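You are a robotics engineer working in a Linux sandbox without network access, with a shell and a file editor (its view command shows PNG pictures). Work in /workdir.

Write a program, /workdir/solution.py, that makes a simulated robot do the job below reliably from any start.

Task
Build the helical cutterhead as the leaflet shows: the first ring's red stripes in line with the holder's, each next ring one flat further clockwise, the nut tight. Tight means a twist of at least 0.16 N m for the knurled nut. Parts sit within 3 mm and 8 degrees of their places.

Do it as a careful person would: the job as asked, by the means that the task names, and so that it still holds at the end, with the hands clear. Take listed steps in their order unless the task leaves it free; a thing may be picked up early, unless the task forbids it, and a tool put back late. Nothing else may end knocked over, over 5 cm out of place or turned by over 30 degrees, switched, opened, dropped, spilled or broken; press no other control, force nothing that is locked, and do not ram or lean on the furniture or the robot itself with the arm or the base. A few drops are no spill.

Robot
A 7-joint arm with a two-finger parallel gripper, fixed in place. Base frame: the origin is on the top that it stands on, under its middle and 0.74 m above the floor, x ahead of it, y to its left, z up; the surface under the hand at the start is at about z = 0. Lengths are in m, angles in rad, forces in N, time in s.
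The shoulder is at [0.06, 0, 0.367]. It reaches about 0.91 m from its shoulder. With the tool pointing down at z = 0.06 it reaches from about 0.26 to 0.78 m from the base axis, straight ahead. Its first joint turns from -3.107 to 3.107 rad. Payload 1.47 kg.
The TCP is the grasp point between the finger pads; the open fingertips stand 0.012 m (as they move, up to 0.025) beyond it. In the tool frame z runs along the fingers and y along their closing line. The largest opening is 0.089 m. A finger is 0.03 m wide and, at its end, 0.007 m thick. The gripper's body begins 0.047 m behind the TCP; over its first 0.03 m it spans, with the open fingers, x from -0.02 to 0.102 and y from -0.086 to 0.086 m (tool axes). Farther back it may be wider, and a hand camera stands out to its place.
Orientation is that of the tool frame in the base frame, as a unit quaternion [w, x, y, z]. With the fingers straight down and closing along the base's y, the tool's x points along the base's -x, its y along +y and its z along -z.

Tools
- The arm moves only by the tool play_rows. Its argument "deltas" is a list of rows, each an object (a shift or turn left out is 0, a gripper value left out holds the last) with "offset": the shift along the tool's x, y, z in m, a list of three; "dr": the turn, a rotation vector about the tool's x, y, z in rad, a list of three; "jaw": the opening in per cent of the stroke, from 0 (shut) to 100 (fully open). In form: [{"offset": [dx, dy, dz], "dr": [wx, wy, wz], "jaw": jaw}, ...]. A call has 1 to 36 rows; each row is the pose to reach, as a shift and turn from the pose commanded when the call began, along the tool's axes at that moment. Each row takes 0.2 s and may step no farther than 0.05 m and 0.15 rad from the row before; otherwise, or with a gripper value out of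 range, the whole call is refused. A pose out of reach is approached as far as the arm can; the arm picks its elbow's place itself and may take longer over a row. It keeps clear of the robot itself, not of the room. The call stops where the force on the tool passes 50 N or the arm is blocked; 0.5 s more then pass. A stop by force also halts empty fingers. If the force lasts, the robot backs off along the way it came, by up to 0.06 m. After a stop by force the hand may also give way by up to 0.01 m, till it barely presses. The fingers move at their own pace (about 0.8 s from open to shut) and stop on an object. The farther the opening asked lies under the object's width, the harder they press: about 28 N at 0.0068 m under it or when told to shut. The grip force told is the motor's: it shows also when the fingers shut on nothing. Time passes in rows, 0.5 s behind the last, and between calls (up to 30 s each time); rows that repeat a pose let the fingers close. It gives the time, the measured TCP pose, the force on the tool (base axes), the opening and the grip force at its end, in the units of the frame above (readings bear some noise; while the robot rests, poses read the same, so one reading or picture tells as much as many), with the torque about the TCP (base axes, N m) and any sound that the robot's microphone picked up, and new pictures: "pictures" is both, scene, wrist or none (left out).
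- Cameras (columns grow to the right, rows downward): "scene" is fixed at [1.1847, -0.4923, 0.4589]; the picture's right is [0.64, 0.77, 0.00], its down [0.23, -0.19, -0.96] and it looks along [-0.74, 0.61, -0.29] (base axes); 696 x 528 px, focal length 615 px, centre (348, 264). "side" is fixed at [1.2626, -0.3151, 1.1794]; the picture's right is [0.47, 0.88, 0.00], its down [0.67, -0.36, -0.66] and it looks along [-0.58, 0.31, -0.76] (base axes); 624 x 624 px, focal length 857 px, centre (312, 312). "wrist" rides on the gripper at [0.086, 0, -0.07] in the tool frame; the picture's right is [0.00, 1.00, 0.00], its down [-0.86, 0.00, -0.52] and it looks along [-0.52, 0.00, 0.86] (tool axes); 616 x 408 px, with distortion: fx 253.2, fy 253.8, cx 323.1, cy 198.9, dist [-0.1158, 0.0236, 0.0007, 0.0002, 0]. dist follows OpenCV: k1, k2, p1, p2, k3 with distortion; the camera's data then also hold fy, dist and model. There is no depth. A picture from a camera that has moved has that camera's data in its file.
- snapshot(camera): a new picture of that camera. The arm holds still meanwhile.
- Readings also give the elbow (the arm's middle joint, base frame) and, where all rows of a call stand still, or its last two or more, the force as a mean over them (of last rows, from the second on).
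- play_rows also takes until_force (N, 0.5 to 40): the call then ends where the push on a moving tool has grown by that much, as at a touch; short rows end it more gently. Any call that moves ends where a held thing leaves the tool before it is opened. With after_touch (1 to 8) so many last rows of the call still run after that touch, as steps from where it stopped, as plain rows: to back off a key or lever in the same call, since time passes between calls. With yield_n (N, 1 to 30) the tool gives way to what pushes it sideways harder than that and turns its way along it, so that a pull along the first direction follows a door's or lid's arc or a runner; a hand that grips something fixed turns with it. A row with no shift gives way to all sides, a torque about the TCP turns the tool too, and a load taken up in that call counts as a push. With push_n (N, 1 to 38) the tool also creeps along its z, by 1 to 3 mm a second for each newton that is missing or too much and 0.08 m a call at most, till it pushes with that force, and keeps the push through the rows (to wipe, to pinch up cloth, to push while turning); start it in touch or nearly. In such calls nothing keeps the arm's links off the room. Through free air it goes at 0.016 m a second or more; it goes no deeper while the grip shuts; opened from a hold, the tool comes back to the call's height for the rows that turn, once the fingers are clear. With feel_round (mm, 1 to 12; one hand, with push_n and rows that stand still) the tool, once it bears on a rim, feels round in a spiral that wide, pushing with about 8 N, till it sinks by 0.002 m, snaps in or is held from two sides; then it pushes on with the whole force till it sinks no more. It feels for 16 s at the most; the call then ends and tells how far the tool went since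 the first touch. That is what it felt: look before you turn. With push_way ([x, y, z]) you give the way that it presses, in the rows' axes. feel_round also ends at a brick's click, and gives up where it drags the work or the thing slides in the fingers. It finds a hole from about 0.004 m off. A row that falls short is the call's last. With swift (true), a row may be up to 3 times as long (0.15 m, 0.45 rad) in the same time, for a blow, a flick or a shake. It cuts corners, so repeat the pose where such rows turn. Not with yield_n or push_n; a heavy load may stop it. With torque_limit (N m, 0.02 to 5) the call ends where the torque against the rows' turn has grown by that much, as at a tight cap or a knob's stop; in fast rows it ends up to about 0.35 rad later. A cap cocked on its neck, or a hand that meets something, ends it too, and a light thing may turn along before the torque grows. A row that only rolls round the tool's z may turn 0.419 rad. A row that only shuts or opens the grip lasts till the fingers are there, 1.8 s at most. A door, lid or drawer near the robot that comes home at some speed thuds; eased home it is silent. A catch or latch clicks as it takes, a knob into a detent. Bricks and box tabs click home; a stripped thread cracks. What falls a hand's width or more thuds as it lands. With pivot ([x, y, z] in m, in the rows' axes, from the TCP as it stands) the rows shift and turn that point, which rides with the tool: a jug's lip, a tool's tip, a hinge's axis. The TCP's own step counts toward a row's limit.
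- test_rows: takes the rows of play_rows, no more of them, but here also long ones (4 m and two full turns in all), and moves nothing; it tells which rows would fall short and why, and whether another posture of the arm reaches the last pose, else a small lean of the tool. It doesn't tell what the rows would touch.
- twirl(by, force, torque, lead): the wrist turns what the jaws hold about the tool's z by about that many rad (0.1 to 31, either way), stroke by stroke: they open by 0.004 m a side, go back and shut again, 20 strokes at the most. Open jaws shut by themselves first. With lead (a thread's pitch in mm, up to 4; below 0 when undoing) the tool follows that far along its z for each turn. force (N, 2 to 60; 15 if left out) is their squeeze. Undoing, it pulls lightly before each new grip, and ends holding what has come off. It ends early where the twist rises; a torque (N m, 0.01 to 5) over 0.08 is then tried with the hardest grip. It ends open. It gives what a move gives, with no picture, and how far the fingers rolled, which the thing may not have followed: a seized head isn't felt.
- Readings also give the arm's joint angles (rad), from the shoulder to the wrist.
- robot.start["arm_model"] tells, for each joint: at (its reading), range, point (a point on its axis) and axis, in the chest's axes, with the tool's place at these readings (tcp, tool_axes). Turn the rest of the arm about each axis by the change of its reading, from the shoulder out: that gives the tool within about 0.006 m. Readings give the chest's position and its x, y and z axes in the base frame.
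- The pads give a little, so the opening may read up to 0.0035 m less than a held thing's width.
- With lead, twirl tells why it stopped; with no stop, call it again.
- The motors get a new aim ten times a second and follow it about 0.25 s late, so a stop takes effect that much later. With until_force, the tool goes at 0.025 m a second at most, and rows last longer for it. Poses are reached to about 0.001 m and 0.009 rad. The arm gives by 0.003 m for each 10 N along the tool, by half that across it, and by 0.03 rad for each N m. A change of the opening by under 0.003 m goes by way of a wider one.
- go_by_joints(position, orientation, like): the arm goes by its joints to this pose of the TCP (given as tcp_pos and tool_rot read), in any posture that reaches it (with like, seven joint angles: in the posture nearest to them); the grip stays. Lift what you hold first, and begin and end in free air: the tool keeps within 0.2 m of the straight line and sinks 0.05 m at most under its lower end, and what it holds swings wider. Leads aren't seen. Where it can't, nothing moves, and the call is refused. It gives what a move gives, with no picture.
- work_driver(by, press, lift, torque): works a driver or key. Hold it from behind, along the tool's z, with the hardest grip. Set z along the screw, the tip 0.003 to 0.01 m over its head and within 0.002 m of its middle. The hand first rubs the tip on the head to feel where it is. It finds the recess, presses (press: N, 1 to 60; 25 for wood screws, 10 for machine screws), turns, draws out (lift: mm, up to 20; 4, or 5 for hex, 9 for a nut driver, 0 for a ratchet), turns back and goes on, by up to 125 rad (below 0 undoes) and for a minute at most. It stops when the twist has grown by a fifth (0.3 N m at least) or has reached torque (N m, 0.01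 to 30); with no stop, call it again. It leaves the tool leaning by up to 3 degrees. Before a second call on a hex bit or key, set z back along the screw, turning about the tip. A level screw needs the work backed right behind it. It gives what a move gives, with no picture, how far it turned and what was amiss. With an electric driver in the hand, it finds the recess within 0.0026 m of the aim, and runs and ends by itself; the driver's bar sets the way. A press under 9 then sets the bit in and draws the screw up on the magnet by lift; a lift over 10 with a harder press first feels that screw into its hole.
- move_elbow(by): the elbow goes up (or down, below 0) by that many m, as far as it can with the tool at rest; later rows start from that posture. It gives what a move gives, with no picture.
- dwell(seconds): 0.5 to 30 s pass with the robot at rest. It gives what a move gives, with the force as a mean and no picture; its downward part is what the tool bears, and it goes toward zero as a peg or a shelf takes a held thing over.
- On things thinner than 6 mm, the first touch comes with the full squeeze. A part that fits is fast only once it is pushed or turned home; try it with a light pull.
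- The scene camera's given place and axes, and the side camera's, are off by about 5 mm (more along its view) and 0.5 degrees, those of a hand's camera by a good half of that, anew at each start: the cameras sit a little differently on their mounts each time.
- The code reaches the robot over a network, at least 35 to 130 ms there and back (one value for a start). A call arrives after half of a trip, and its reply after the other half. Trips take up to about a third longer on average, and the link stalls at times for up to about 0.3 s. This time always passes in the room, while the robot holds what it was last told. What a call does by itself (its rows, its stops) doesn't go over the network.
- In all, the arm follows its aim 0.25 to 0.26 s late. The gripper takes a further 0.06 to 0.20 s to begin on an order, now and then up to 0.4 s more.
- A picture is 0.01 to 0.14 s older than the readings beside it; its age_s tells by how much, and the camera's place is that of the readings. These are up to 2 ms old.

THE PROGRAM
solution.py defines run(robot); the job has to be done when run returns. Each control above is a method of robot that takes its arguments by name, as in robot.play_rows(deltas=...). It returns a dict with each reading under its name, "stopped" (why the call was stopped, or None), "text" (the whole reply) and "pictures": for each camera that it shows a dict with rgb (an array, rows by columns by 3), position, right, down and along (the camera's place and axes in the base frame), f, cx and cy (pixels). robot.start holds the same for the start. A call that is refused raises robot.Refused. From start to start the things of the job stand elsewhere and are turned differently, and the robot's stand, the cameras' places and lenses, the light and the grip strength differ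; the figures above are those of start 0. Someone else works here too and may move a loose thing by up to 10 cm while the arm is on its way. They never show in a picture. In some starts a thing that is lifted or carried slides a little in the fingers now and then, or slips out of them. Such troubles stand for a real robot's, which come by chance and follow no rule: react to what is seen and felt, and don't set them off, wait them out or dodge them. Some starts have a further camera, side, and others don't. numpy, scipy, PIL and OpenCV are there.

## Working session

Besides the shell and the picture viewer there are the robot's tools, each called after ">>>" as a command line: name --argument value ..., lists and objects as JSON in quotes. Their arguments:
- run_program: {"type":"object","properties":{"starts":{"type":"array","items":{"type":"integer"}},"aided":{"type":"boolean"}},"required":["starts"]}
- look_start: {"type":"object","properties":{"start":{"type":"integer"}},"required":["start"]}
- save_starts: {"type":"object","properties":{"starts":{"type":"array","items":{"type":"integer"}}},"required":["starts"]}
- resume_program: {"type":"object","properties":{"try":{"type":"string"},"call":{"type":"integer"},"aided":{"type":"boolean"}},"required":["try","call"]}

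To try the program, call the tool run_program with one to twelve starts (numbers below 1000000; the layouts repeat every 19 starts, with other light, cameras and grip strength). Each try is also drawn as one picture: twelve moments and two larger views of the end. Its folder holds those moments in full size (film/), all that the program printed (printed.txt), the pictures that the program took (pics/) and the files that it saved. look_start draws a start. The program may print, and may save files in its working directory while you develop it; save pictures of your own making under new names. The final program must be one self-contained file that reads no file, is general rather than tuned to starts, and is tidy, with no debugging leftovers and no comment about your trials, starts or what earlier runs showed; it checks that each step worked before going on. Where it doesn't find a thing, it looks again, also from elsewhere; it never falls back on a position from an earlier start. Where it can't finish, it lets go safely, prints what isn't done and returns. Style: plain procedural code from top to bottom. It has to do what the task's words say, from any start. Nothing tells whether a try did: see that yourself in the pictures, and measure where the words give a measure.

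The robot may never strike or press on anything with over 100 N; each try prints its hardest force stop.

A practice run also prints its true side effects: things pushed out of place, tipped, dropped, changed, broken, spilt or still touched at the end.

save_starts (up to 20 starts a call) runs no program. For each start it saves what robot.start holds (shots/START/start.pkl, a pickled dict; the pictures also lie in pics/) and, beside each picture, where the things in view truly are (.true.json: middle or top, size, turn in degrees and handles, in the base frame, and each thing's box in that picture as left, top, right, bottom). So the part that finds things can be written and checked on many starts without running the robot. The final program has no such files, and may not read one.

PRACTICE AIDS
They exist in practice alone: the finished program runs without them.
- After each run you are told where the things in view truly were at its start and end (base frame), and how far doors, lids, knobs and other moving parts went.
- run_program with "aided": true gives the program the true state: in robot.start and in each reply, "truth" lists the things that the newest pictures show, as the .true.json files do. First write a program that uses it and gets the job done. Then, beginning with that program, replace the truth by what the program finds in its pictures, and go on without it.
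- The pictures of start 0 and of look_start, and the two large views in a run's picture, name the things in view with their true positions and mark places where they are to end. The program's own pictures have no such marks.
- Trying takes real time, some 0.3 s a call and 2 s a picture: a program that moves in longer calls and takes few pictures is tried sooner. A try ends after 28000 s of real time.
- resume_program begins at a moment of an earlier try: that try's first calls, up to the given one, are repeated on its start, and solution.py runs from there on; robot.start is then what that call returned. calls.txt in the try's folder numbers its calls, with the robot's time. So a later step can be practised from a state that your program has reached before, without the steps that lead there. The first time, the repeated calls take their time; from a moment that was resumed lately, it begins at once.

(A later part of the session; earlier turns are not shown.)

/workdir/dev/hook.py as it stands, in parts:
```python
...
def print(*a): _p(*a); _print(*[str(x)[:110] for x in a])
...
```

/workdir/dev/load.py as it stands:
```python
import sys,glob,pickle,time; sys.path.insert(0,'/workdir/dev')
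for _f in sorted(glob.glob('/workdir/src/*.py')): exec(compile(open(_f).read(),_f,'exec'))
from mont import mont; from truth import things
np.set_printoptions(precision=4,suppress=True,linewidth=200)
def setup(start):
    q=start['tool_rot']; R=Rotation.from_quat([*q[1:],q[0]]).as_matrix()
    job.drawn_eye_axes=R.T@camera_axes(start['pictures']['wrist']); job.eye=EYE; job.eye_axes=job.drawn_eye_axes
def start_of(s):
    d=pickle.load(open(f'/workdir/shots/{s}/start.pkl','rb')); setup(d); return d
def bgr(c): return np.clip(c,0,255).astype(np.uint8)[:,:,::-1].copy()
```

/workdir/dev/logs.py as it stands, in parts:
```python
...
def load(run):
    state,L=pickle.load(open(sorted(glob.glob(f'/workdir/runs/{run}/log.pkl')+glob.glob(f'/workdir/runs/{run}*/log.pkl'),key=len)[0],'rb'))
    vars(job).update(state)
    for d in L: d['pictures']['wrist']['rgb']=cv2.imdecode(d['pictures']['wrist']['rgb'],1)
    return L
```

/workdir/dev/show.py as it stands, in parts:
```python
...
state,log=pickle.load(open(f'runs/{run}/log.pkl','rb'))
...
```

>>> run_program --starts '[41,42,43,44,45,46,47,48,49,50,52,54]'

```text
start 41: the program ran to its end; ended at 816 s after 413 calls; force stops 0; side effects: none; picture: runs/030_start41/film.png
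truly, at the start (base frame, m): cutter ring middle [0.084, -0.351, 0.008], turned 2.0 degrees; cutter ring middle [0.103, -0.171, 0.008], turned 1.0 degrees; cutter ring middle [0.189, -0.003, 0.008], turned 28.0 degrees; cutter ring middle [0.192, -0.193, 0.008], turned -169.0 degrees; cutter ring middle [0.169, -0.093, 0.008], turned -63.0 degrees; cutter ring middle [0.376, -0.041, 0.008], turned 103.0 degrees; cutter ring middle [0.315, -0.209, 0.008], turned 142.0 degrees; end collar middle [0.239, -0.601, 0.005], turned 78.0 degrees; ball bearing middle [0.106, -0.485, 0.005], turned -1.0 degrees; bearing housing middle [0.32, -0.475, 0.007], turned 30.0 degrees; drive pulley middle [0.162, -0.311, 0.012], turned -24.0 degrees; knurled nut middle [0.196, -0.701, 0.007], turned 146.0 degrees; leaflet middle [0.508, -0.353, 0.133], turned -92.0 degrees
truly, at the end (base frame, m): cutter ring middle [0.24, -0.33, 0.068], turned -30.0 degrees; cutter ring middle [0.24, -0.33, 0.098], turned 30.0 degrees; cutter ring middle [0.24, -0.33, 0.128], turned -90.0 degrees; cutter ring middle [0.24, -0.33, 0.053], turned -150.0 degrees; cutter ring middle [0.24, -0.33, 0.113], turned 150.0 degrees; cutter ring middle [0.24, -0.33, 0.083], turned 91.0 degrees; cutter ring middle [0.24, -0.33, 0.038], turned 90.0 degrees; end collar middle [0.24, -0.33, 0.14], turned 87.0 degrees; ball bearing middle [0.24, -0.33, 0.15], turned 18.0 degrees; bearing housing middle [0.241, -0.33, 0.152], turned 30.0 degrees; drive pulley middle [0.24, -0.33, 0.167], turned -90.0 degrees; knurled nut middle [0.24, -0.33, 0.186], turned 164.0 degrees; leaflet middle [0.508, -0.353, 0.133], turned -92.0 degrees
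The cutterhead is built.
real 1143 s, cpu 29 s, robot 816 s, calls 413

start 42: the program ran to its end; ended at 756 s after 387 calls; force stops 0; side effects: none; picture: runs/030_start42/film.png
truly, at the start (base frame, m): cutter ring middle [0.403, -0.016, 0.008], turned -25.0 degrees; cutter ring middle [0.315, 0.02, 0.008], turned 75.0 degrees; cutter ring middle [0.195, 0.097, 0.008], turned 157.0 degrees; cutter ring middle [0.727, 0.155, 0.008], turned -147.0 degrees; cutter ring middle [0.353, 0.101, 0.008], turned 5.0 degrees; cutter ring middle [0.266, 0.19, 0.008], turned 154.0 degrees; cutter ring middle [0.411, 0.261, 0.008], turned 143.0 degrees; end collar middle [0.822, 0.256, 0.005], turned -90.0 degrees; ball bearing middle [0.687, 0.08, 0.005], turned -61.0 degrees; bearing housing middle [0.616, 0.234, 0.007], turned 44.0 degrees; drive pulley middle [0.611, 0.003, 0.012], turned 119.0 degrees; knurled nut middle [0.75, 0.05, 0.007], turned -129.0 degrees
truly, at the end (base frame, m): cutter ring middle [0.53, 0.14, 0.083], turned 0.0 degrees; cutter ring middle [0.53, 0.14, 0.098], turned 120.0 degrees; cutter ring middle [0.53, 0.14, 0.128], turned -180.0 degrees; cutter ring middle [0.53, 0.14, 0.068], turned -120.0 degrees; cutter ring middle [0.53, 0.14, 0.053], turned -60.0 degrees; cutter ring middle [0.53, 0.14, 0.113], turned 60.0 degrees; cutter ring middle [0.53, 0.14, 0.038], turned 180.0 degrees; end collar middle [0.53, 0.14, 0.14], turned -52.0 degrees; ball bearing middle [0.53, 0.14, 0.15], turned -53.0 degrees; bearing housing middle [0.53, 0.14, 0.152], turned 57.0 degrees; drive pulley middle [0.53, 0.14, 0.167], turned -1.0 degrees; knurled nut middle [0.53, 0.14, 0.186], turned -113.0 degrees; leaflet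 middle [0.53, 0.419, 0.133], turned 0.0 degrees
Setback: stopped in row 12: the held thing left the tool; the commanded pose is now the measured one.
The cutterhead is built.
real 1093 s, cpu 29 s, robot 756 s, calls 387

start 43: the program ran to its end; ended at 795 s after 411 calls; force stops 0; side effects: none; picture: runs/030_start43/film.png
truly, at the start (base frame, m): cutter ring middle [0.432, 0.053, 0.008], turned -83.0 degrees; cutter ring middle [0.289, 0.139, 0.008], turned 37.0 degrees; cutter ring middle [0.168, 0.158, 0.008], turned 146.0 degrees; cutter ring middle [0.387, 0.338, 0.008], turned -86.0 degrees; cutter ring middle [0.357, 0.246, 0.008], turned 21.0 degrees; cutter ring middle [0.052, 0.305, 0.008], turned -29.0 degrees; cutter ring middle [0.282, 0.337, 0.008], turned 144.0 degrees; end collar middle [0.707, 0.126, 0.005], turned 163.0 degrees; ball bearing middle [0.386, 0.149, 0.005], turned -85.0 degrees; bearing housing middle [0.679, 0.219, 0.007], turned -132.0 degrees; drive pulley middle [0.742, 0.395, 0.012], turned 126.0 degrees; knurled nut middle [0.808, 0.147, 0.007], turned 172.0 degrees
truly, at the end (base frame, m): cutter ring middle [0.48, 0.24, 0.068], turned -120.0 degrees; cutter ring middle [0.48, 0.24, 0.098], turned 120.0 degrees; cutter ring middle [0.48, 0.24, 0.128], turned -180.0 degrees; cutter ring middle [0.48, 0.24, 0.053], turned -60.0 degrees; cutter ring middle [0.48, 0.24, 0.038], turned 0.0 degrees; cutter ring middle [0.48, 0.24, 0.113], turned -120.0 degrees; cutter ring middle [0.48, 0.24, 0.083], turned 0.0 degrees; end collar middle [0.48, 0.24, 0.14], turned -176.0 degrees; ball bearing middle [0.48, 0.24, 0.15], turned -64.0 degrees; bearing housing middle [0.48, 0.24, 0.152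], turned -120.0 degrees; drive pulley middle [0.48, 0.24, 0.167], turned 0.0 degrees; knurled nut middle [0.48, 0.24, 0.186], turned -171.0 degrees; leaflet middle [0.476, 0.501, 0.133], turned -2.0 degrees
Setback: the cutter ring isn't where it was seen.
The cutterhead is built.
real 1080 s, cpu 29 s, robot 795 s, calls 411

start 44: the program ran to its end; ended at 747 s after 400 calls; force stops 0; side effects: none; picture: runs/030_start44/film.png
truly, at the start (base frame, m): cutter ring middle [0.397, 0.039, 0.008], turned 153.0 degrees; cutter ring middle [0.274, 0.095, 0.008], turned 99.0 degrees; cutter ring middle [0.223, 0.011, 0.008], turned 146.0 degrees; cutter ring middle [0.382, 0.138, 0.008], turned -75.0 degrees; cutter ring middle [0.281, 0.189, 0.008], turned 32.0 degrees; cutter ring middle [0.179, 0.205, 0.008], turned -172.0 degrees; cutter ring middle [0.273, 0.288, 0.008], turned 154.0 degrees; end collar middle [0.688, 0.071, 0.005], turned -88.0 degrees; ball bearing middle [0.371, 0.265, 0.005], turned 90.0 degrees; bearing housing middle [0.605, 0.119, 0.007], turned -8.0 degrees; drive pulley middle [0.732, 0.328, 0.012], turned 105.0 degrees; knurled nut middle [0.602, 0.227, 0.007], turned 28.0 degrees
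truly, at the end (base frame, m): cutter ring middle [0.48, 0.19, 0.038], turned 179.0 degrees; cutter ring middle [0.48, 0.19, 0.068], turned 60.0 degrees; cutter ring middle [0.48, 0.19, 0.128], turned 180.0 degrees; cutter ring middle [0.48, 0.19, 0.098], turned -60.0 degrees; cutter ring middle [0.48, 0.19, 0.053], turned -60.0 degrees; cutter ring middle [0.48, 0.19, 0.113], turned -120.0 degrees; cutter ring middle [0.48, 0.19, 0.083], turned 180.0 degrees; end collar middle [0.48, 0.19, 0.14], turned -73.0 degrees; ball bearing middle [0.48, 0.19, 0.15], turned 65.0 degrees; bearing housing middle [0.48, 0.191, 0.152], turned 1.0 degrees; drive pulley middle [0.48, 0.19, 0.167], turned 1.0 degrees; knurled nut middle [0.48, 0.19, 0.186], turned 33.0 degrees; leaflet middle [0.441, 0.452, 0.133], turned -4.0 degrees
The cutterhead is built.
real 1018 s, cpu 30 s, robot 747 s, calls 400

start 45: the program ran to its end; ended at 766 s after 390 calls; force stops 0; side effects: none; picture: runs/030_start45/film.png
truly, at the start (base frame, m): cutter ring middle [0.589, 0.165, 0.008], turned 73.0 degrees; cutter ring middle [0.369, 0.06, 0.008], turned 63.0 degrees; cutter ring middle [0.166, 0.199, 0.008], turned 123.0 degrees; cutter ring middle [0.344, 0.236, 0.008], turned -95.0 degrees; cutter ring middle [0.284, 0.122, 0.008], turned -12.0 degrees; cutter ring middle [0.144, 0.329, 0.008], turned -93.0 degrees; cutter ring middle [0.244, 0.284, 0.008], turned 179.0 degrees; end collar middle [0.713, 0.125, 0.005], turned -36.0 degrees; ball bearing middle [0.455, 0.067, 0.005], turned 105.0 degrees; bearing housing middle [0.653, 0.333, 0.007], turned -45.0 degrees; drive pulley middle [0.764, 0.331, 0.012], turned -163.0 degrees; knurled nut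 middle [0.54, 0.359, 0.007], turned 29.0 degrees; leaflet middle [0.493, 0.511, 0.133], turned 2.0 degrees
truly, at the end (base frame, m): cutter ring middle [0.48, 0.24, 0.038], turned 180.0 degrees; cutter ring middle [0.48, 0.24, 0.068], turned 60.0 degrees; cutter ring middle [0.48, 0.24, 0.128], turned -180.0 degrees; cutter ring middle [0.48, 0.24, 0.053], turned 120.0 degrees; cutter ring middle [0.48, 0.24, 0.083], turned 0.0 degrees; cutter ring middle [0.48, 0.24, 0.113], turned -120.0 degrees; cutter ring middle [0.48, 0.24, 0.098], turned 120.0 degrees; end collar middle [0.48, 0.24, 0.14], turned -16.0 degrees; ball bearing middle [0.48, 0.24, 0.15], turned 125.0 degrees; bearing housing middle [0.481, 0.24, 0.152], turned -60.0 degrees; drive pulley middle [0.48, 0.24, 0.167], turned 0.0 degrees; knurled nut middle [0.48, 0.24, 0.186], turned 110.0 degrees; leaflet middle [0.493, 0.511, 0.133], turned 2.0 degrees
Setback: stopped in row 3: the held thing left the tool; the commanded pose is now the measured one.
The cutterhead is built.
real 1069 s, cpu 29 s, robot 766 s, calls 390

start 46: the program ran to its end; ended at 744 s after 384 calls; force stops 0; side effects: none; picture: runs/030_start46/film.png
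truly, at the start (base frame, m): cutter ring middle [0.261, 0.352, 0.008], turned -77.0 degrees; cutter ring middle [0.163, 0.421, 0.008], turned 72.0 degrees; cutter ring middle [0.252, 0.484, 0.008], turned 38.0 degrees; cutter ring middle [0.361, 0.265, 0.008], turned 67.0 degrees; cutter ring middle [0.37, 0.432, 0.008], turned -72.0 degrees; cutter ring middle [0.479, 0.541, 0.008], turned -13.0 degrees; cutter ring middle [0.45, 0.36, 0.008], turned 83.0 degrees; end collar middle [0.19, 0.184, 0.005], turned -155.0 degrees; ball bearing middle [0.459, 0.282, 0.005], turned 167.0 degrees; bearing housing middle [0.447, 0.027, 0.007], turned 47.0 degrees; drive pulley middle [0.42, -0.149, 0.012], turned -129.0 degrees; knurled nut middle [0.275, 0.035, 0.007], turned -91.0 degrees
truly, at the end (base frame, m): cutter ring middle [0.34, 0.17, 0.053], turned -150.0 degrees; cutter ring middle [0.34, 0.17, 0.098], turned 30.0 degrees; cutter ring middle [0.34, 0.17, 0.113], turned -30.0 degrees; cutter ring middle [0.34, 0.17, 0.038], turned 90.0 degrees; cutter ring middle [0.34, 0.17, 0.083], turned -90.0 degrees; cutter ring middle [0.34, 0.17, 0.128], turned -90.0 degrees; cutter ring middle [0.34, 0.17, 0.068], turned -30.0 degrees; end collar middle [0.34, 0.17, 0.14], turned -154.0 degrees; ball bearing middle [0.34, 0.17, 0.15], turned 49.0 degrees; bearing housing middle [0.341, 0.17, 0.152], turned 92.0 degrees; drive pulley middle [0.34, 0.17, 0.167], turned -90.0 degrees; knurled nut middle [0.34, 0.17, 0.186], turned -63.0 degrees; leaflet middle [0.607, 0.255, 0.133], turned -90.0 degrees
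The cutterhead is built.
real 1085 s, cpu 28 s, robot 744 s, calls 384

start 47: the program ran to its end; ended at 818 s after 403 calls; force stops 0; side effects: none; picture: runs/030_start47/film.png
truly, at the start (base frame, m): cutter ring middle [0.462, 0.079, 0.008], turned -111.0 degrees; cutter ring middle [0.29, 0.002, 0.008], turned -11.0 degrees; cutter ring middle [0.166, 0.082, 0.008], turned 105.0 degrees; cutter ring middle [0.32, 0.286, 0.008], turned -48.0 degrees; cutter ring middle [0.176, 0.218, 0.008], turned 137.0 degrees; cutter ring middle [0.149, 0.431, 0.008], turned 93.0 degrees; cutter ring middle [0.282, 0.373, 0.008], turned -87.0 degrees; end collar middle [0.61, 0.262, 0.005], turned -69.0 degrees; ball bearing middle [0.714, 0.251, 0.005], turned 62.0 degrees; bearing housing middle [0.496, 0.36, 0.007], turned -162.0 degrees; drive pulley middle [0.612, 0.126, 0.012], turned 149.0 degrees; knurled nut middle [0.702, 0.328, 0.007], turned -78.0 degrees
truly, at the end (base frame, m): cutter ring middle [0.48, 0.24, 0.038], turned 1.0 degrees; cutter ring middle [0.48, 0.24, 0.098], turned 120.0 degrees; cutter ring middle [0.48, 0.24, 0.128], turned -179.0 degrees; cutter ring middle [0.48, 0.24, 0.053], turned -60.0 degrees; cutter ring middle [0.48, 0.24, 0.113], turned 60.0 degrees; cutter ring middle [0.48, 0.24, 0.083], turned 0.0 degrees; cutter ring middle [0.48, 0.24, 0.068], turned 60.0 degrees; end collar middle [0.48, 0.24, 0.14], turned -69.0 degrees; ball bearing middle [0.48, 0.24, 0.15], turned 72.0 degrees; bearing housing middle [0.48, 0.24, 0.152], turned -180.0 degrees; drive pulley middle [0.48, 0.24, 0.167], turned 0.0 degrees; knurled nut middle [0.48, 0.24, 0.186], turned -73.0 degrees; leaflet middle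 [0.464, 0.521, 0.133], turned 0.0 degrees
The cutterhead is built.
real 1060 s, cpu 27 s, robot 818 s, calls 403

start 48: the program ran to its end; ended at 1102 s after 556 calls; force stops 0; side effects: none; picture: runs/030_start48/film.png
truly, at the start (base frame, m): cutter ring middle [0.351, 0.202, 0.008], turned 63.0 degrees; cutter ring middle [0.261, 0.262, 0.008], turned 79.0 degrees; cutter ring middle [0.164, 0.223, 0.008], turned 117.0 degrees; cutter ring middle [0.365, 0.344, 0.008], turned 4.0 degrees; cutter ring middle [0.288, 0.35, 0.008], turned -18.0 degrees; cutter ring middle [0.118, 0.347, 0.008], turned 20.0 degrees; cutter ring middle [0.354, 0.445, 0.008], turned 90.0 degrees; end collar middle [0.643, 0.371, 0.005], turned 117.0 degrees; ball bearing middle [0.7, 0.259, 0.005], turned -28.0 degrees; bearing housing middle [0.665, 0.112, 0.007], turned 107.0 degrees; drive pulley middle [0.57, 0.188, 0.012], turned -91.0 degrees; knurled nut middle [0.497, 0.224, 0.007], turned -121.0 degrees
truly, at the end (base frame, m): cutter ring middle [0.48, 0.34, 0.068], turned 60.0 degrees; cutter ring middle [0.48, 0.34, 0.098], turned 120.0 degrees; cutter ring middle [0.48, 0.34, 0.113], turned 60.0 degrees; cutter ring middle [0.48, 0.34, 0.038], turned 180.0 degrees; cutter ring middle [0.48, 0.34, 0.083], turned 1.0 degrees; cutter ring middle [0.48, 0.34, 0.128], turned 0.0 degrees; cutter ring middle [0.48, 0.34, 0.053], turned -59.0 degrees; end collar middle [0.48, 0.34, 0.14], turned 127.0 degrees; ball bearing middle [0.48, 0.34, 0.15], turned -9.0 degrees; bearing housing middle [0.481, 0.34, 0.152], turned 120.0 degrees; drive pulley middle [0.48, 0.34, 0.167], turned 0.0 degrees; knurled nut middle [0.48, 0.34, 0.186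], turned -112.0 degrees; leaflet middle [0.355, 0.602, 0.133], turned 5.0 degrees
Setback: stopped in row 8: the held thing left the tool; the commanded pose is now the measured one.
Setback: the fingers didn't close on the cutter ring.
The cutterhead is built.
real 1318 s, cpu 59 s, robot 1102 s, calls 556

start 49: the program ran to its end; ended at 747 s after 379 calls; force stops 0; side effects: none; picture: runs/030_start49/film.png
truly, at the start (base frame, m): cutter ring middle [0.407, 0.113, 0.008], turned 177.0 degrees; cutter ring middle [0.396, -0.044, 0.008], turned 1.0 degrees; cutter ring middle [0.223, 0.083, 0.008], turned 137.0 degrees; cutter ring middle [0.581, 0.271, 0.008], turned 22.0 degrees; cutter ring middle [0.321, 0.06, 0.008], turned -19.0 degrees; cutter ring middle [0.244, 0.219, 0.008], turned -134.0 degrees; cutter ring middle [0.35, 0.213, 0.008], turned -64.0 degrees; end collar middle [0.706, 0.009, 0.005], turned -20.0 degrees; ball bearing middle [0.729, 0.173, 0.005], turned -105.0 degrees; bearing housing middle [0.576, 0.043, 0.007], turned 166.0 degrees; drive pulley middle [0.779, -0.099, 0.012], turned 19.0 degrees; knurled nut middle [0.684, 0.09, 0.007], turned 5.0 degrees
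truly, at the end (base frame, m): cutter ring middle [0.53, 0.14, 0.038], turned -180.0 degrees; cutter ring middle [0.53, 0.14, 0.098], turned -60.0 degrees; cutter ring middle [0.53, 0.14, 0.128], turned 180.0 degrees; cutter ring middle [0.53, 0.14, 0.053], turned 120.0 degrees; cutter ring middle [0.53, 0.14, 0.083], turned 0.0 degrees; cutter ring middle [0.53, 0.14, 0.113], turned -120.0 degrees; cutter ring middle [0.53, 0.14, 0.068], turned -120.0 degrees; end collar middle [0.53, 0.14, 0.14], turned -4.0 degrees; ball bearing middle [0.53, 0.14, 0.15], turned -99.0 degrees; bearing housing middle [0.53, 0.14, 0.152], turned 118.0 degrees; drive pulley middle [0.53, 0.14, 0.167], turned 1.0 degrees; knurled nut middle [0.53, 0.14, 0.186], turned -169.0 degrees; leaflet middle [0.514, 0.421, 0.133], turned 1.0 degrees
Setback: the cutter ring isn't where it was seen.
The cutterhead is built.
real 1021 s, cpu 28 s, robot 747 s, calls 379

start 50: the program ran to its end; ended at 772 s after 371 calls; force stops 0; side effects: none; picture: runs/030_start50/film.png
truly, at the start (base frame, m): cutter ring middle [0.271, 0.285, 0.008], turned -155.0 degrees; cutter ring middle [0.172, 0.147, 0.008], turned 50.0 degrees; cutter ring middle [0.165, 0.244, 0.008], turned 98.0 degrees; cutter ring middle [0.383, 0.47, 0.008], turned 129.0 degrees; cutter ring middle [0.141, 0.39, 0.008], turned -26.0 degrees; cutter ring middle [0.045, 0.367, 0.008], turned 0.0 degrees; cutter ring middle [0.231, 0.386, 0.008], turned 102.0 degrees; end collar middle [0.342, 0.183, 0.005], turned 50.0 degrees; ball bearing middle [0.665, 0.168, 0.005], turned 82.0 degrees; bearing housing middle [0.54, 0.399, 0.007], turned -48.0 degrees; drive pulley middle [0.492,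 0.245, 0.012], turned 65.0 degrees; knurled nut middle [0.633, 0.374, 0.007], turned -50.0 degrees; leaflet middle [0.354, 0.622, 0.133], turned 1.0 degrees
truly, at the end (base frame, m): cutter ring middle [0.38, 0.34, 0.038], turned 0.0 degrees; cutter ring middle [0.38, 0.34, 0.128], turned -179.0 degrees; cutter ring middle [0.38, 0.34, 0.113], turned 61.0 degrees; cutter ring middle [0.38, 0.34, 0.053], turned -60.0 degrees; cutter ring middle [0.38, 0.34, 0.083], turned -1.0 degrees; cutter ring middle [0.38, 0.34, 0.098], turned -60.0 degrees; cutter ring middle [0.38, 0.34, 0.068], turned 60.0 degrees; end collar middle [0.38, 0.34, 0.14], turned 67.0 degrees; ball bearing middle [0.38, 0.34, 0.15], turned 109.0 degrees; bearing housing middle [0.38, 0.34, 0.152], turned -59.0 degrees; drive pulley middle [0.38, 0.34, 0.167], turned 0.0 degrees; knurled nut middle [0.38, 0.34, 0.186], turned -35.0 degrees; leaflet middle [0.354, 0.622, 0.133], turned 1.0 degrees
The cutterhead is built.
real 1036 s, cpu 28 s, robot 772 s, calls 371

start 52: the program ran to its end; ended at 910 s after 504 calls; force stops 0; side effects: none; picture: runs/030_start52/film.png
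truly, at the start (base frame, m): cutter ring middle [0.468, 0.146, 0.008], turned -62.0 degrees; cutter ring middle [0.486, 0.266, 0.008], turned -34.0 degrees; cutter ring middle [0.747, 0.27, 0.008], turned 0.0 degrees; cutter ring middle [0.617, -0.015, 0.008], turned -103.0 degrees; cutter ring middle [0.677, 0.171, 0.008], turned -127.0 degrees; cutter ring middle [0.818, 0.053, 0.008], turned 43.0 degrees; cutter ring middle [0.712, 0.091, 0.008], turned 92.0 degrees; end collar middle [0.27, 0.037, 0.005], turned 109.0 degrees; ball bearing middle [0.334, 0.143, 0.005], turned -76.0 degrees; bearing housing middle [0.258, -0.264, 0.007], turned -111.0 degrees; drive pulley middle [0.352, -0.008, 0.012], turned -85.0 degrees; knurled nut middle [0.346, -0.143, 0.007], turned -145.0 degrees
truly, at the end (base frame, m): cutter ring middle [0.502, 0.021, 0.053], turned -15.0 degrees; cutter ring middle [0.502, 0.021, 0.098], turned -15.0 degrees; cutter ring middle [0.502, 0.021, 0.128], turned 44.0 degrees; cutter ring middle [0.502, 0.021, 0.038], turned -135.0 degrees; cutter ring middle [0.502, 0.021, 0.083], turned -135.0 degrees; cutter ring middle [0.502, 0.021, 0.113], turned -76.0 degrees; cutter ring middle [0.502, 0.021, 0.068], turned 105.0 degrees; end collar middle [0.502, 0.021, 0.14], turned 93.0 degrees; ball bearing middle [0.502, 0.021, 0.15], turned -106.0 degrees; bearing housing middle [0.503, 0.021, 0.152], turned -75.0 degrees; drive pulley middle [0.502, 0.021, 0.167], turned -134.0 degrees; knurled nut middle [0.502, 0.021, 0.186], turned -112.0 degrees; leaflet middle [0.646, -0.205, 0.133], turned -137.0 degrees
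Setback: the cutter ring isn't where it was seen.
Setback: stopped in row 12: the held thing left the tool; the commanded pose is now the measured one.
Setback: stopped in row 11: the held thing left the tool; the commanded pose is now the measured one.
Setback: stopped in row 3: the held thing left the tool; the commanded pose is now the measured one.
The cutterhead is built.
real 1218 s, cpu 32 s, robot 910 s, calls 504

start 54: the program ran to its end; ended at 715 s after 356 calls; force stops 0; side effects: none; picture: runs/030_start54/film.png
truly, at the start (base frame, m): cutter ring middle [0.344, 0.159, 0.008], turned -53.0 degrees; cutter ring middle [0.315, 0.034, 0.008], turned 69.0 degrees; cutter ring middle [0.156, 0.108, 0.008], turned 162.0 degrees; cutter ring middle [0.551, 0.292, 0.008], turned -57.0 degrees; cutter ring middle [0.252, 0.161, 0.008], turned -11.0 degrees; cutter ring middle [0.178, 0.339, 0.008], turned -99.0 degrees; cutter ring middle [0.337, 0.289, 0.008], turned 178.0 degrees; end collar middle [0.434, 0.277, 0.005], turned 48.0 degrees; ball bearing middle [0.618, 0.018, 0.005], turned 45.0 degrees; bearing housing middle [0.673, 0.238, 0.007], turned -103.0 degrees; drive pulley middle [0.756, 0.105, 0.012], turned 120.0 degrees; knurled nut middle [0.597, 0.174, 0.007], turned -50.0 degrees; leaflet middle [0.476, 0.457, 0.133], turned 3.0 degrees
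truly, at the end (base frame, m): cutter ring middle [0.48, 0.19, 0.038], turned 0.0 degrees; cutter ring middle [0.48, 0.19, 0.083], turned -179.0 degrees; cutter ring middle [0.48, 0.19, 0.128], turned 180.0 degrees; cutter ring middle [0.48, 0.19, 0.053], turned -60.0 degrees; cutter ring middle [0.48, 0.19, 0.098], turned -60.0 degrees; cutter ring middle [0.48, 0.19, 0.113], turned -120.0 degrees; cutter ring middle [0.48, 0.19, 0.068], turned -120.0 degrees; end collar middle [0.48, 0.19, 0.14], turned 176.0 degrees; ball bearing middle [0.48, 0.19, 0.15], turned 69.0 degrees; bearing housing middle [0.48, 0.189, 0.152], turned -121.0 degrees; drive pulley middle [0.48, 0.19, 0.167], turned 0.0 degrees; knurled nut middle [0.48, 0.19, 0.186], turned -46.0 degrees; leaflet middle [0.476, 0.457, 0.133], turned 3.0 degrees
Setback: the fingers didn't close on the cutter ring.
The cutterhead is built.
real 1030 s, cpu 29 s, robot 715 s, calls 356
```

```bash
cd /workdir && ls runs/030_start54 && f=$(find runs/030_start54 -name dev.txt) && grep -n -B8 -A14 "didn't close" $f | cut -c1-220
```

```text
calls.txt
dev.txt
film
film.png
log.pkl
pics
printed.txt
solution.py
1-[13 29s] calibrated 27 0.08 F [ 0.2 -0.4 -0.9] w 0.0886
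2-[13 29s] leaflet 0.91 F [ 0.2 -0.4 -0.9] w 0.0886
3-[28 58s] calibrated 51 0.14 F [-0.6 -0.4 -0.2] w 0.0886
4-[28 58s] bench holder [480.1 189.9   0.2] 0.0 eye [ 6.3  1.6 -1.9] leaflet [  2.2 171.8   0.1] 12
5-[30 72s] hover cutter ring [550.7 291.7   0.2] yaw 122 score 1.00 tl 0 rel 0.00 lean 0.26 
6-[34 79s] pre cutter ring [550.8 292.    0.2] yaw 122 score 0.99 tl 0 rel 0.02 lean 0.00 
7-[38 84s] grip cutter ring [554.4 291.5   0.2] yaw 126 score 0.47 tl 0 rel 0.03 lean 0.00 
8:Setback: the fingers didn't close on the cutter ring.
9-[38 84s] setback F [ 0.  -0.3  0.7] w 0.0001
10-[46 95s] hover cutter ring [344.3 158.8   0.2] yaw 127 score 1.00 tl 0 rel 0.00 lean 0.25 
11-[50 100s] pre cutter ring [344.4 159.    0.2] yaw 127 score 1.00 tl 0 rel 0.14 lean 0.00 
12-[54 106s] grip cutter ring [344.5 158.3   0.2] yaw 127 score 0.98 tl 0 rel 0.14 lean 0.00 
13-[59 113s] held cutter ring [480.2 189.4 215.2] yaw -180 score 0.96 tl 0 rel 1.14 lean 0.00 
14-[62 119s] down 0.0946 -0.0008 F [-0.5  0.8 -1.6] w 0.0524
15-[66 126s] seat cutter ring [480.1 189.9  29.5] yaw -0 score 0.94 tl 0 rel -0.42 lean 0.00 
16-[68 128s] hover cutter ring [613.9 246.    0.2] yaw 138 score 1.00 tl 0 rel -0.00 lean 0.26 
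17-[72 136s] pre cutter ring [614.4 246.    0.2] yaw 138 score 0.98 tl 0 rel -1.15 lean 0.00 
18-[76 141s] grip cutter ring [613.9 246.1   0.2] yaw 138 score 0.95 tl 0 rel -1.14 lean 0.00 
19-[81 148s] held cutter ring [480.7 189.3 215. ] yaw 120 score 0.90 tl 0 rel -1.46 lean 0.00 
20-[84 154s] down 0.0806 -0.0004 F [ 1.   0.5 -2.1] w 0.0521
21-[88 158s] seat cutter ring [480.1 189.9  45.7] yaw -59 score 0.92 tl 0 rel -1.47 lean 0.00 
22-[89 162s] elbow [1.126, -0.686, -0.302, 2.709, -0.278, 0.848, 0.218] F [-0.6 -0.9  0.1] w 0.0889
```

```bash
cd /workdir && f=$(find runs/030_start48 -name dev.txt) && awk '/left the tool/{p=1} p{print; n++} n>70{exit}' $f | grep -v "elbow\|out of reach" | cut -c1-200
```

```text
   [159 278s] play_rows: stopped in row 8: the held thing left the tool; the commanded pose is now the measured one
Setback: stopped in row 8: the held thing left the tool; the commanded pose is now the measured one.
[159 278s] setback F [ 0.5  0.6 -1.2] w 0.0000
[167 286s] hover cutter ring [163.7 223.1   0. ] yaw 116 score 1.00 tl 0 rel 0.00 lean 0.06 
[171 292s] pre cutter ring [163.7 223.1   0. ] yaw 117 score 0.96 tl 0 rel -0.64 lean -0.45 
[175 298s] grip cutter ring [164.6 222.9   0. ] yaw 116 score 0.88 tl 0 rel -0.69 lean -0.45 
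[186 315s] hover cutter ring [220.3 309.2   0. ] yaw 153 score 1.00 tl 0 rel 0.00 lean 0.26 
[190 320s] pre cutter ring [220.4 309.2   0. ] yaw 154 score 0.99 tl 0 rel 0.00 lean 0.00 
[194 325s] grip cutter ring [220.2 309.6   0. ] yaw 154 score 0.96 tl 0 rel 0.02 lean 0.00 
[199 334s] held cutter ring [480.  339.7 217.1] yaw 60 score 0.89 tl 0 rel -1.20 lean 0.00 
[202 340s] down 0.0199 -0.0005 F [ 0.7 -0.9 -2. ] w 0.0521
[206 347s] seat cutter ring [479.9 339.8 104.6] yaw 60 score 0.96 tl 0 rel 0.37 lean 0.00 
[222 382s] track [3.9 0.5 3.6] 0.008 [0.393, 0.239, -0.267, 1.873, 0.103, 0.712, -0.07]
[245 429s] looked [220.3 309.2   0. ] [] F [-0.2  0.1  0.3] w 0.0888
[253 444s] looked [ 82.7 278.7   0. ] [np.float64(0.72)] F [-0.2  0.  -0.3] w 0.0888
[253 444s] stray cutter ring [ 83.5 277.4   0.5] yaw 143 score 0.72 tl 3 rel 0.00 lean 0.14 
[272 477s] track [4.4 0.5 4.1] 0.005 [1.148, -0.105, 0.22, 2.723, 0.033, 0.691, -0.035]
[273 478s] track [4.4 0.4 4.2] 0.004 [1.148, -0.106, 0.22, 2.724, 0.035, 0.686, -0.035]
[279 487s] looked [180. 270.   0.] [np.float64(0.72)] F [-0.4  0.  -0.4] w 0.0889
[279 487s] stray cutter ring [180.  270.6   1.5] yaw -107 score 0.72 tl 0 rel 0.00 lean 0.18 
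[284 498s] track [-1.   1.5  4.7] 0.004 [1.122, 0.557, 0.063, 2.279, -0.106, 0.908, 0.007]
Setback: the fingers didn't close on the cutter ring.
[284 498s] setback F [-4.5 -1.  11.5] w 0.0437
[286 500s] track [-1.   1.4  4.9] 0.007 [1.122, 0.557, 0.063, 2.281, -0.106, 0.908, 0.007]
[301 530s] track [-4.   1.4  2.8] 0.005 [0.742, 0.115, -0.058, 2.286, 0.045, -0.012, -0.031]
[306 542s] track [2.1 1.3 4.7] 0.007 [0.456, 0.232, -0.332, 1.887, 0.124, 0.703, -0.087]
[321 581s] track [ 0.6 -4.9  2. ] 0.006 [1.295, -0.099, 0.082, 2.728, 0.01, 0.684, -0.01]
[322 582s] track [ 0.7 -4.9  2.4] 0.003 [1.295, -0.103, 0.082, 2.731, 0.01, 0.681, -0.01]
[324 586s] track [-4.  -2.7  1.9] 0.005 [1.103, -0.101, -0.164, 2.728, -0.024, 0.682, 0.019]
[325 587s] track [-4.  -2.7  2.2] 0.003 [1.103, -0.105, -0.164, 2.731, -0.026, 0.677, 0.021]
[328 591s] looked [179.8 274.6   0. ] [np.float64(0.72)] F [0.3 0.3 0. ] w 0.0889
[328 591s] stray cutter ring [181.9 270.7   1.5] yaw -146 score 0.72 tl 1 rel 0.00 lean 0.19 
[353 631s] looked [260. 200.   0.] [np.float64(0.72)] F [ 0.7 -0.3  0.4] w 0.0889
[353 631s] stray cutter ring [258.  197.9  -0.4] yaw 51 score 0.72 tl 6 rel 0.00 lean 0.14 
[377 677s] track [-1.   2.2  4.7] 0.005 [1.269, 0.56, -0.522, 2.936, -0.22, -0.951, 0.333]
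[378 678s] track [-1.1  2.1  4.7] 0.004 [1.267, 0.559, -0.522, 2.936, -0.222, -0.951, 0.333]
[384 688s] looked [330. 390.   0.] [np.float64(0.71)] F [ 0.   0.2 -0.7] w 0.0887
[384 688s] stray cutter ring [321.9 385.7  25. ] yaw 57 score 0.71 tl 90 rel 0.00 lean 0.26 
   [393] test: would fall short: row 8 (row 8: the arm would meet the robot's body; short by 0.033 m and 0.0 rad; no clear posture reaches the last pose from here; it does with the tool turned by [0.0
[403 721s] hover cutter ring [ 73.3 512.    0. ] yaw -119 score 1.00 tl 0 rel 0.00 lean 0.26 
[407 727s] pre cutter ring [ 73.6 512.1   0. ] yaw -118 score 1.00 tl 0 rel 1.10 lean 0.00 
[411 733s] grip cutter ring [ 73.7 512.3   0. ] yaw -118 score 0.98 tl 0 rel 1.10 lean 0.00 
[416 741s] held cutter ring [478.9 340.6 214.7] yaw -180 score 0.97 tl 0 rel 0.89 lean 0.00 
[419 747s] down 0.0063 -0.0010 F [ 1.9  0.3 -3.2] w 0.0518
[423 754s] seat cutter ring [479.9 339.8 119.3] yaw 0 score 0.94 tl 0 rel -0.68 lean 0.00 
[425 757s] hover end collar [642.9 370.8   0. ] yaw 0 score 0.90 tl 0 rel -0.00 lean 0.34 
[429 763s] pre end collar [643.1 371.4   0. ] yaw 0 score 0.94 tl 0 rel -0.04 lean 0.00 
[433 768s] grip end collar [642.3 371.5   0. ] yaw 0 score 0.91 tl 0 rel -0.04 lean 0.00 
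[438 777s] held end collar [477.9 340.7 212.8] yaw 9 score 0.88 tl 0 rel -0.00 lean 0.00 
[441 783s] down -0.0002 0.0018 F [-0.6 -1.6  3.3] w 0.0434
[445 787s] seat end collar [479.9 339.8 134.5] yaw 0 score 0.85 tl 0 rel 0.00 lean 0.00 
[447 790s] hover ball bearing [699.3 258.7   0. ] yaw 0 score 0.99 tl 0 rel -0.00 lean 0.34 
[451 796s] pre ball bearing [699.9 259.    0. ] yaw 0 score 0.98 tl 0 rel -0.04 lean 0.00 
[455 801s] grip ball bearing [699.7 259.7   0. ] yaw 0 score 0.94 tl 0 rel -0.04 lean 0.00 
[460 808s] held ball bearing [480.4 340.3 214.1] yaw 19 score 0.90 tl 0 rel 0.00 lean 0.00 
[465 816s] press 0.0078 push [ 2.3 -1.2  0.8] F [ 1.6 -1.8  0.4] w 0.0344
```

```bash
cd /workdir && for d in runs/030_*; do f=$(find $d -name dev.txt); echo "== $d: $(grep -c 'test:' $f) tests short, $(grep -c tangled $f) tangled, $(grep -c 'heard' $f) heard, $(grep -c track $f) track"; grep "test:\|tangled\|heard\|twirl\|dragged\|off the wall" $f | grep -v "\] twirl [0-9-]" | cut -c1-230; done
```

```text
== runs/030_start41: 0 tests short, 0 tangled, 0 heard, 0 track
   [404 796s] twirl: the twist at the wrist rose to the torque asked for
   [406 809s] twirl: the twist at the wrist rose to the torque asked for
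== runs/030_start42: 0 tests short, 0 tangled, 1 heard, 2 track
   [226] text: heard: thud [0.349, 0.536, -0.209, 1.511, 0.07, 0.651, 0.096]
   [378 737s] twirl: the twist at the wrist rose to the torque asked for
   [380 750s] twirl: the twist at the wrist rose to the torque asked for
== runs/030_start43: 0 tests short, 0 tangled, 0 heard, 0 track
   [402 775s] twirl: the twist at the wrist rose to the torque asked for
   [404 788s] twirl: the twist at the wrist rose to the torque asked for
== runs/030_start44: 0 tests short, 0 tangled, 0 heard, 0 track
   [391 728s] twirl: the twist at the wrist rose to the torque asked for
   [393 741s] twirl: the twist at the wrist rose to the torque asked for
== runs/030_start45: 0 tests short, 0 tangled, 0 heard, 0 track
   [381 746s] twirl: the twist at the wrist rose to the torque asked for
   [383 760s] twirl: the twist at the wrist rose to the torque asked for
== runs/030_start46: 0 tests short, 0 tangled, 0 heard, 0 track
   [375 717s] twirl: the twist at the wrist rose to the torque asked for
   [377 738s] twirl: the twist at the wrist rose to the torque asked for
== runs/030_start47: 0 tests short, 0 tangled, 0 heard, 0 track
   [394 790s] twirl: the twist at the wrist rose to the torque asked for
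   [396 811s] twirl: the twist at the wrist rose to the torque asked for
== runs/030_start48: 1 tests short, 0 tangled, 0 heard, 13 track
   [393] test: would fall short: row 8 (row 8: the arm would meet the robot's body; short by 0.033 m and 0.0 rad; no clear posture reaches the last pose from here; it does with the tool turned by [0.0, 0.14, 0.209] rad about the b
   [547 1075s] twirl: the twist at the wrist rose to the torque asked for
   [549 1095s] twirl: the twist at the wrist rose to the torque asked for
== runs/030_start49: 0 tests short, 0 tangled, 0 heard, 4 track
   [370 728s] twirl: the twist at the wrist rose to the torque asked for
   [372 741s] twirl: the twist at the wrist rose to the torque asked for
== runs/030_start50: 0 tests short, 0 tangled, 0 heard, 0 track
   [362 752s] twirl: the twist at the wrist rose to the torque asked for
   [364 765s] twirl: the twist at the wrist rose to the torque asked for
== runs/030_start52: 0 tests short, 0 tangled, 2 heard, 3 track
   [143] text: heard: thud [-0.099, -0.059, 0.26, 2.122, 0.021, 1.075, -1.073]
   [162] text: heard: thud [-0.14, -0.01, 0.407, 2.077, 0.005, 1.072, -0.899]
   [495 891s] twirl: the twist at the wrist rose to the torque asked for
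   [497 903s] twirl: the twist at the wrist rose to the torque asked for
== runs/030_start54: 0 tests short, 0 tangled, 0 heard, 0 track
   [347 696s] twirl: the twist at the wrist rose to the torque asked for
   [349 708s] twirl: the twist at the wrist rose to the torque asked for
```

```bash
cd /workdir && sed -n 278,290p runs/030_start48/calls.txt | cut -c1-200; ls runs/030_start48/pics | head -100 | tr '\n' ' '; cat dev/show.py | head -40; cat dev/logs.py
```

```text
278 485.8 s play_rows
279 486.6 s play_rows
280 491.3 s play_rows
281 491.4 s test_rows
282 493.4 s play_rows
283 496.1 s play_rows
284 497.8 s play_rows
285 497.9 s test_rows
286 499.8 s play_rows
287 500.8 s play_rows
288 504.2 s play_rows
289 505.0 s play_rows
290 505.8 s play_rows
000_scene.json 000_scene.png 000_side.json 000_side.png 000_wrist.json 000_wrist.png 002_wrist.json 002_wrist.png 005_wrist.json 005_wrist.png 008_wrist.json 008_wrist.png 011_wrist.json 011_wrist.png 013_wrist.json 013_wrist.png 018_wrist.json 018_wrist.png 022_wrist.json 022_wrist.png 026_wrist.json 026_wrist.png 030_wrist.json 030_wrist.png 034_wrist.json 034_wrist.png 038_wrist.json 038_wrist.png 041_wrist.json 041_wrist.png 046_wrist.json 046_wrist.png 051_wrist.json 051_wrist.png 058_wrist.json 058_wrist.png 067_wrist.json 067_wrist.png 070_wrist.json 070_wrist.png 076_wrist.json 076_wrist.png 081_wrist.json 081_wrist.png 088_wrist.json 088_wrist.png 097_wrist.json 097_wrist.png 100_wrist.json 100_wrist.png 105_wrist.json 105_wrist.png 109_wrist.json 109_wrist.png 115_wrist.json 115_wrist.png 123_wrist.json 123_wrist.png 125_wrist.json 125_wrist.png 130_wrist.json 130_wrist.png 134_wrist.json 134_wrist.png 140_wrist.json 140_wrist.png 152_wrist.json 152_wrist.png 156_wrist.json 156_wrist.png 160_wrist.json 160_wrist.png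 164_wrist.json 164_wrist.png 170_wrist.json 170_wrist.png 178_wrist.json 178_wrist.png 180_wrist.json 180_wrist.png 184_wrist.json 184_wrist.png 189_wrist.json 189_wrist.png 197_wrist.json 197_wrist.png 200_wrist.json 200_wrist.png 204_wrist.json 204_wrist.png 208_wrist.json 208_wrist.png 220_wrist.json 220_wrist.png 225_wrist.json 225_wrist.png 229_wrist.json 229_wrist.png 234_wrist.json 234_wrist.png import sys; sys.path.insert(0,'dev')
exec(open('dev/load.py').read())
import pickle
run=sys.argv[1]; ns=[int(a) for a in sys.argv[2:]]
state,log=pickle.load(open(f'runs/{run}/log.pkl','rb'))
ims=[]
for d in log:
    if d['n'] in ns:
        im=cv2.imdecode(d['pictures']['wrist']['rgb'],1)[...,::-1].copy()
        cv2.putText(im,str(d['n']),(5,25),0,0.8,(0,255,255),2); ims.append(im)
        print(d['n'], d['tcp_pos'], d['grip_width'], [(t['name'],t['centre'],t['yaw'],t['tilt']) for t in d.get('truth',[]) if np.linalg.norm(np.array(t['centre'][:2])-d['tcp_pos'][:2])<0.1])
while len(ims)%2: ims.append(ims[0]*0)
cv2.imwrite('view/show.png',np.vstack([np.hstack(ims[i:i+2]) for i in range(0,len(ims),2)]))
exec(open('/workdir/dev/load.py').read())
import builtins
def load(run):
    state,L=pickle.load(open(sorted(glob.glob(f'/workdir/runs/{run}/log.pkl')+glob.glob(f'/workdir/runs/{run}*/log.pkl'),key=len)[0],'rb'))
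    vars(job).update(state)
    for d in L: d['pictures']['wrist']['rgb']=cv2.imdecode(d['pictures']['wrist']['rgb'],1)
    return L
```

View /workdir/runs/030_start48/film.png

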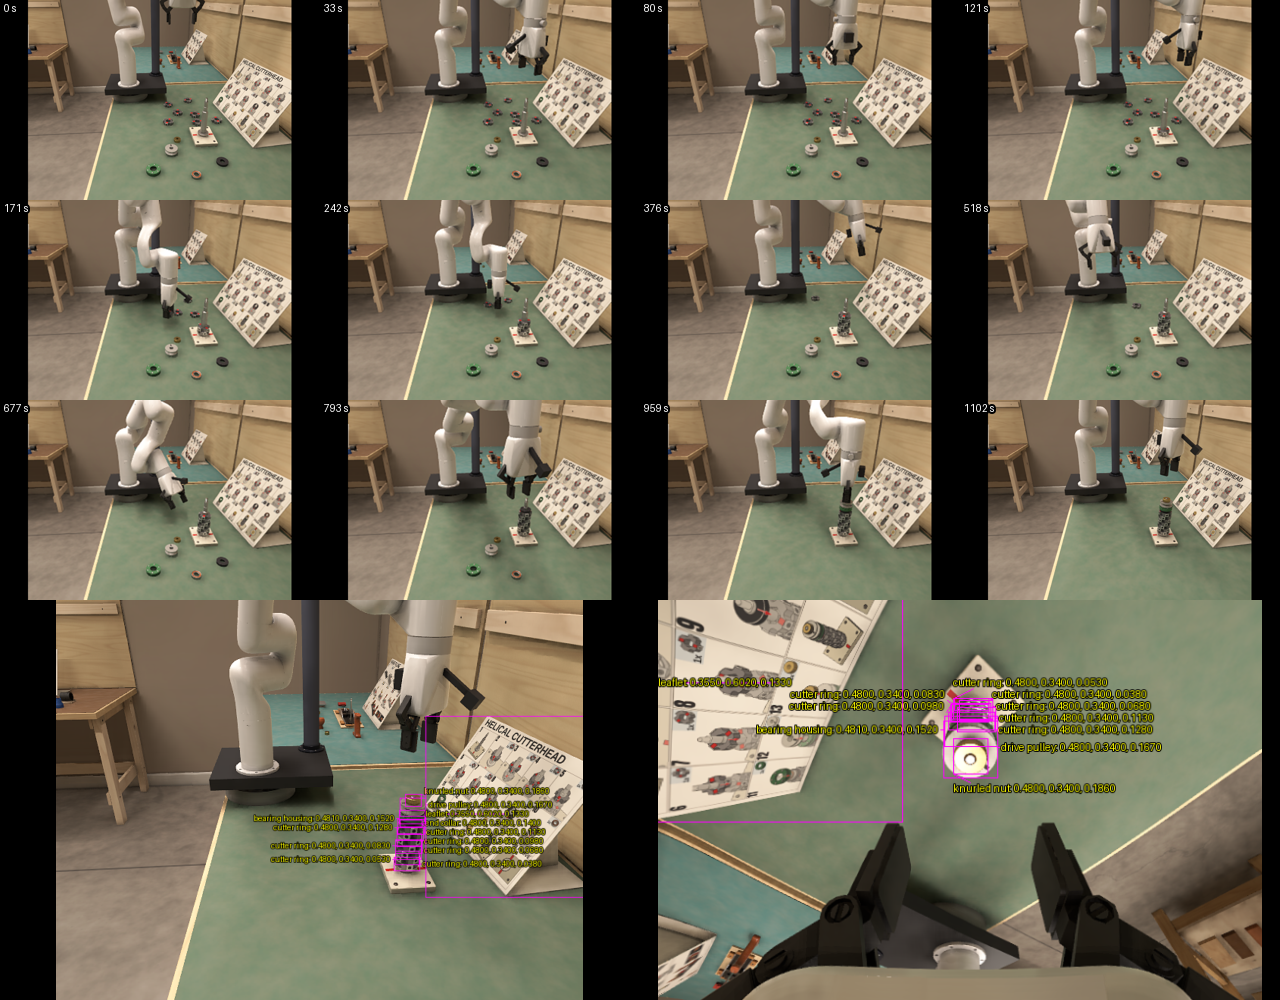

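```bash
cd /workdir && python3 - <<'E'
import pickle
s,L=pickle.load(open('runs/030_start48/log.pkl','rb'))
print([d['n'] for d in L if 240<d['n']<405])
E
python3 dev/show.py 030_start48 253 279 288 328 353 384
```

```text
[242, 245, 248, 251, 253, 270, 273, 276, 279, 290, 292, 294, 296, 298, 300, 302, 304, 306, 308, 310, 313, 315, 318, 322, 325, 328, 345, 348, 351, 353, 368, 371, 375, 378, 381, 384, 401, 403]
253 [0.0807, 0.2683, 0.3211] 0.0888 []
279 [0.1699, 0.2464, 0.3211] 0.0889 []
328 [0.1674, 0.2476, 0.3225] 0.0889 []
353 [0.2491, 0.1895, 0.3199] 0.0889 []
384 [0.297, 0.3394, 0.3205] 0.0887 []
```

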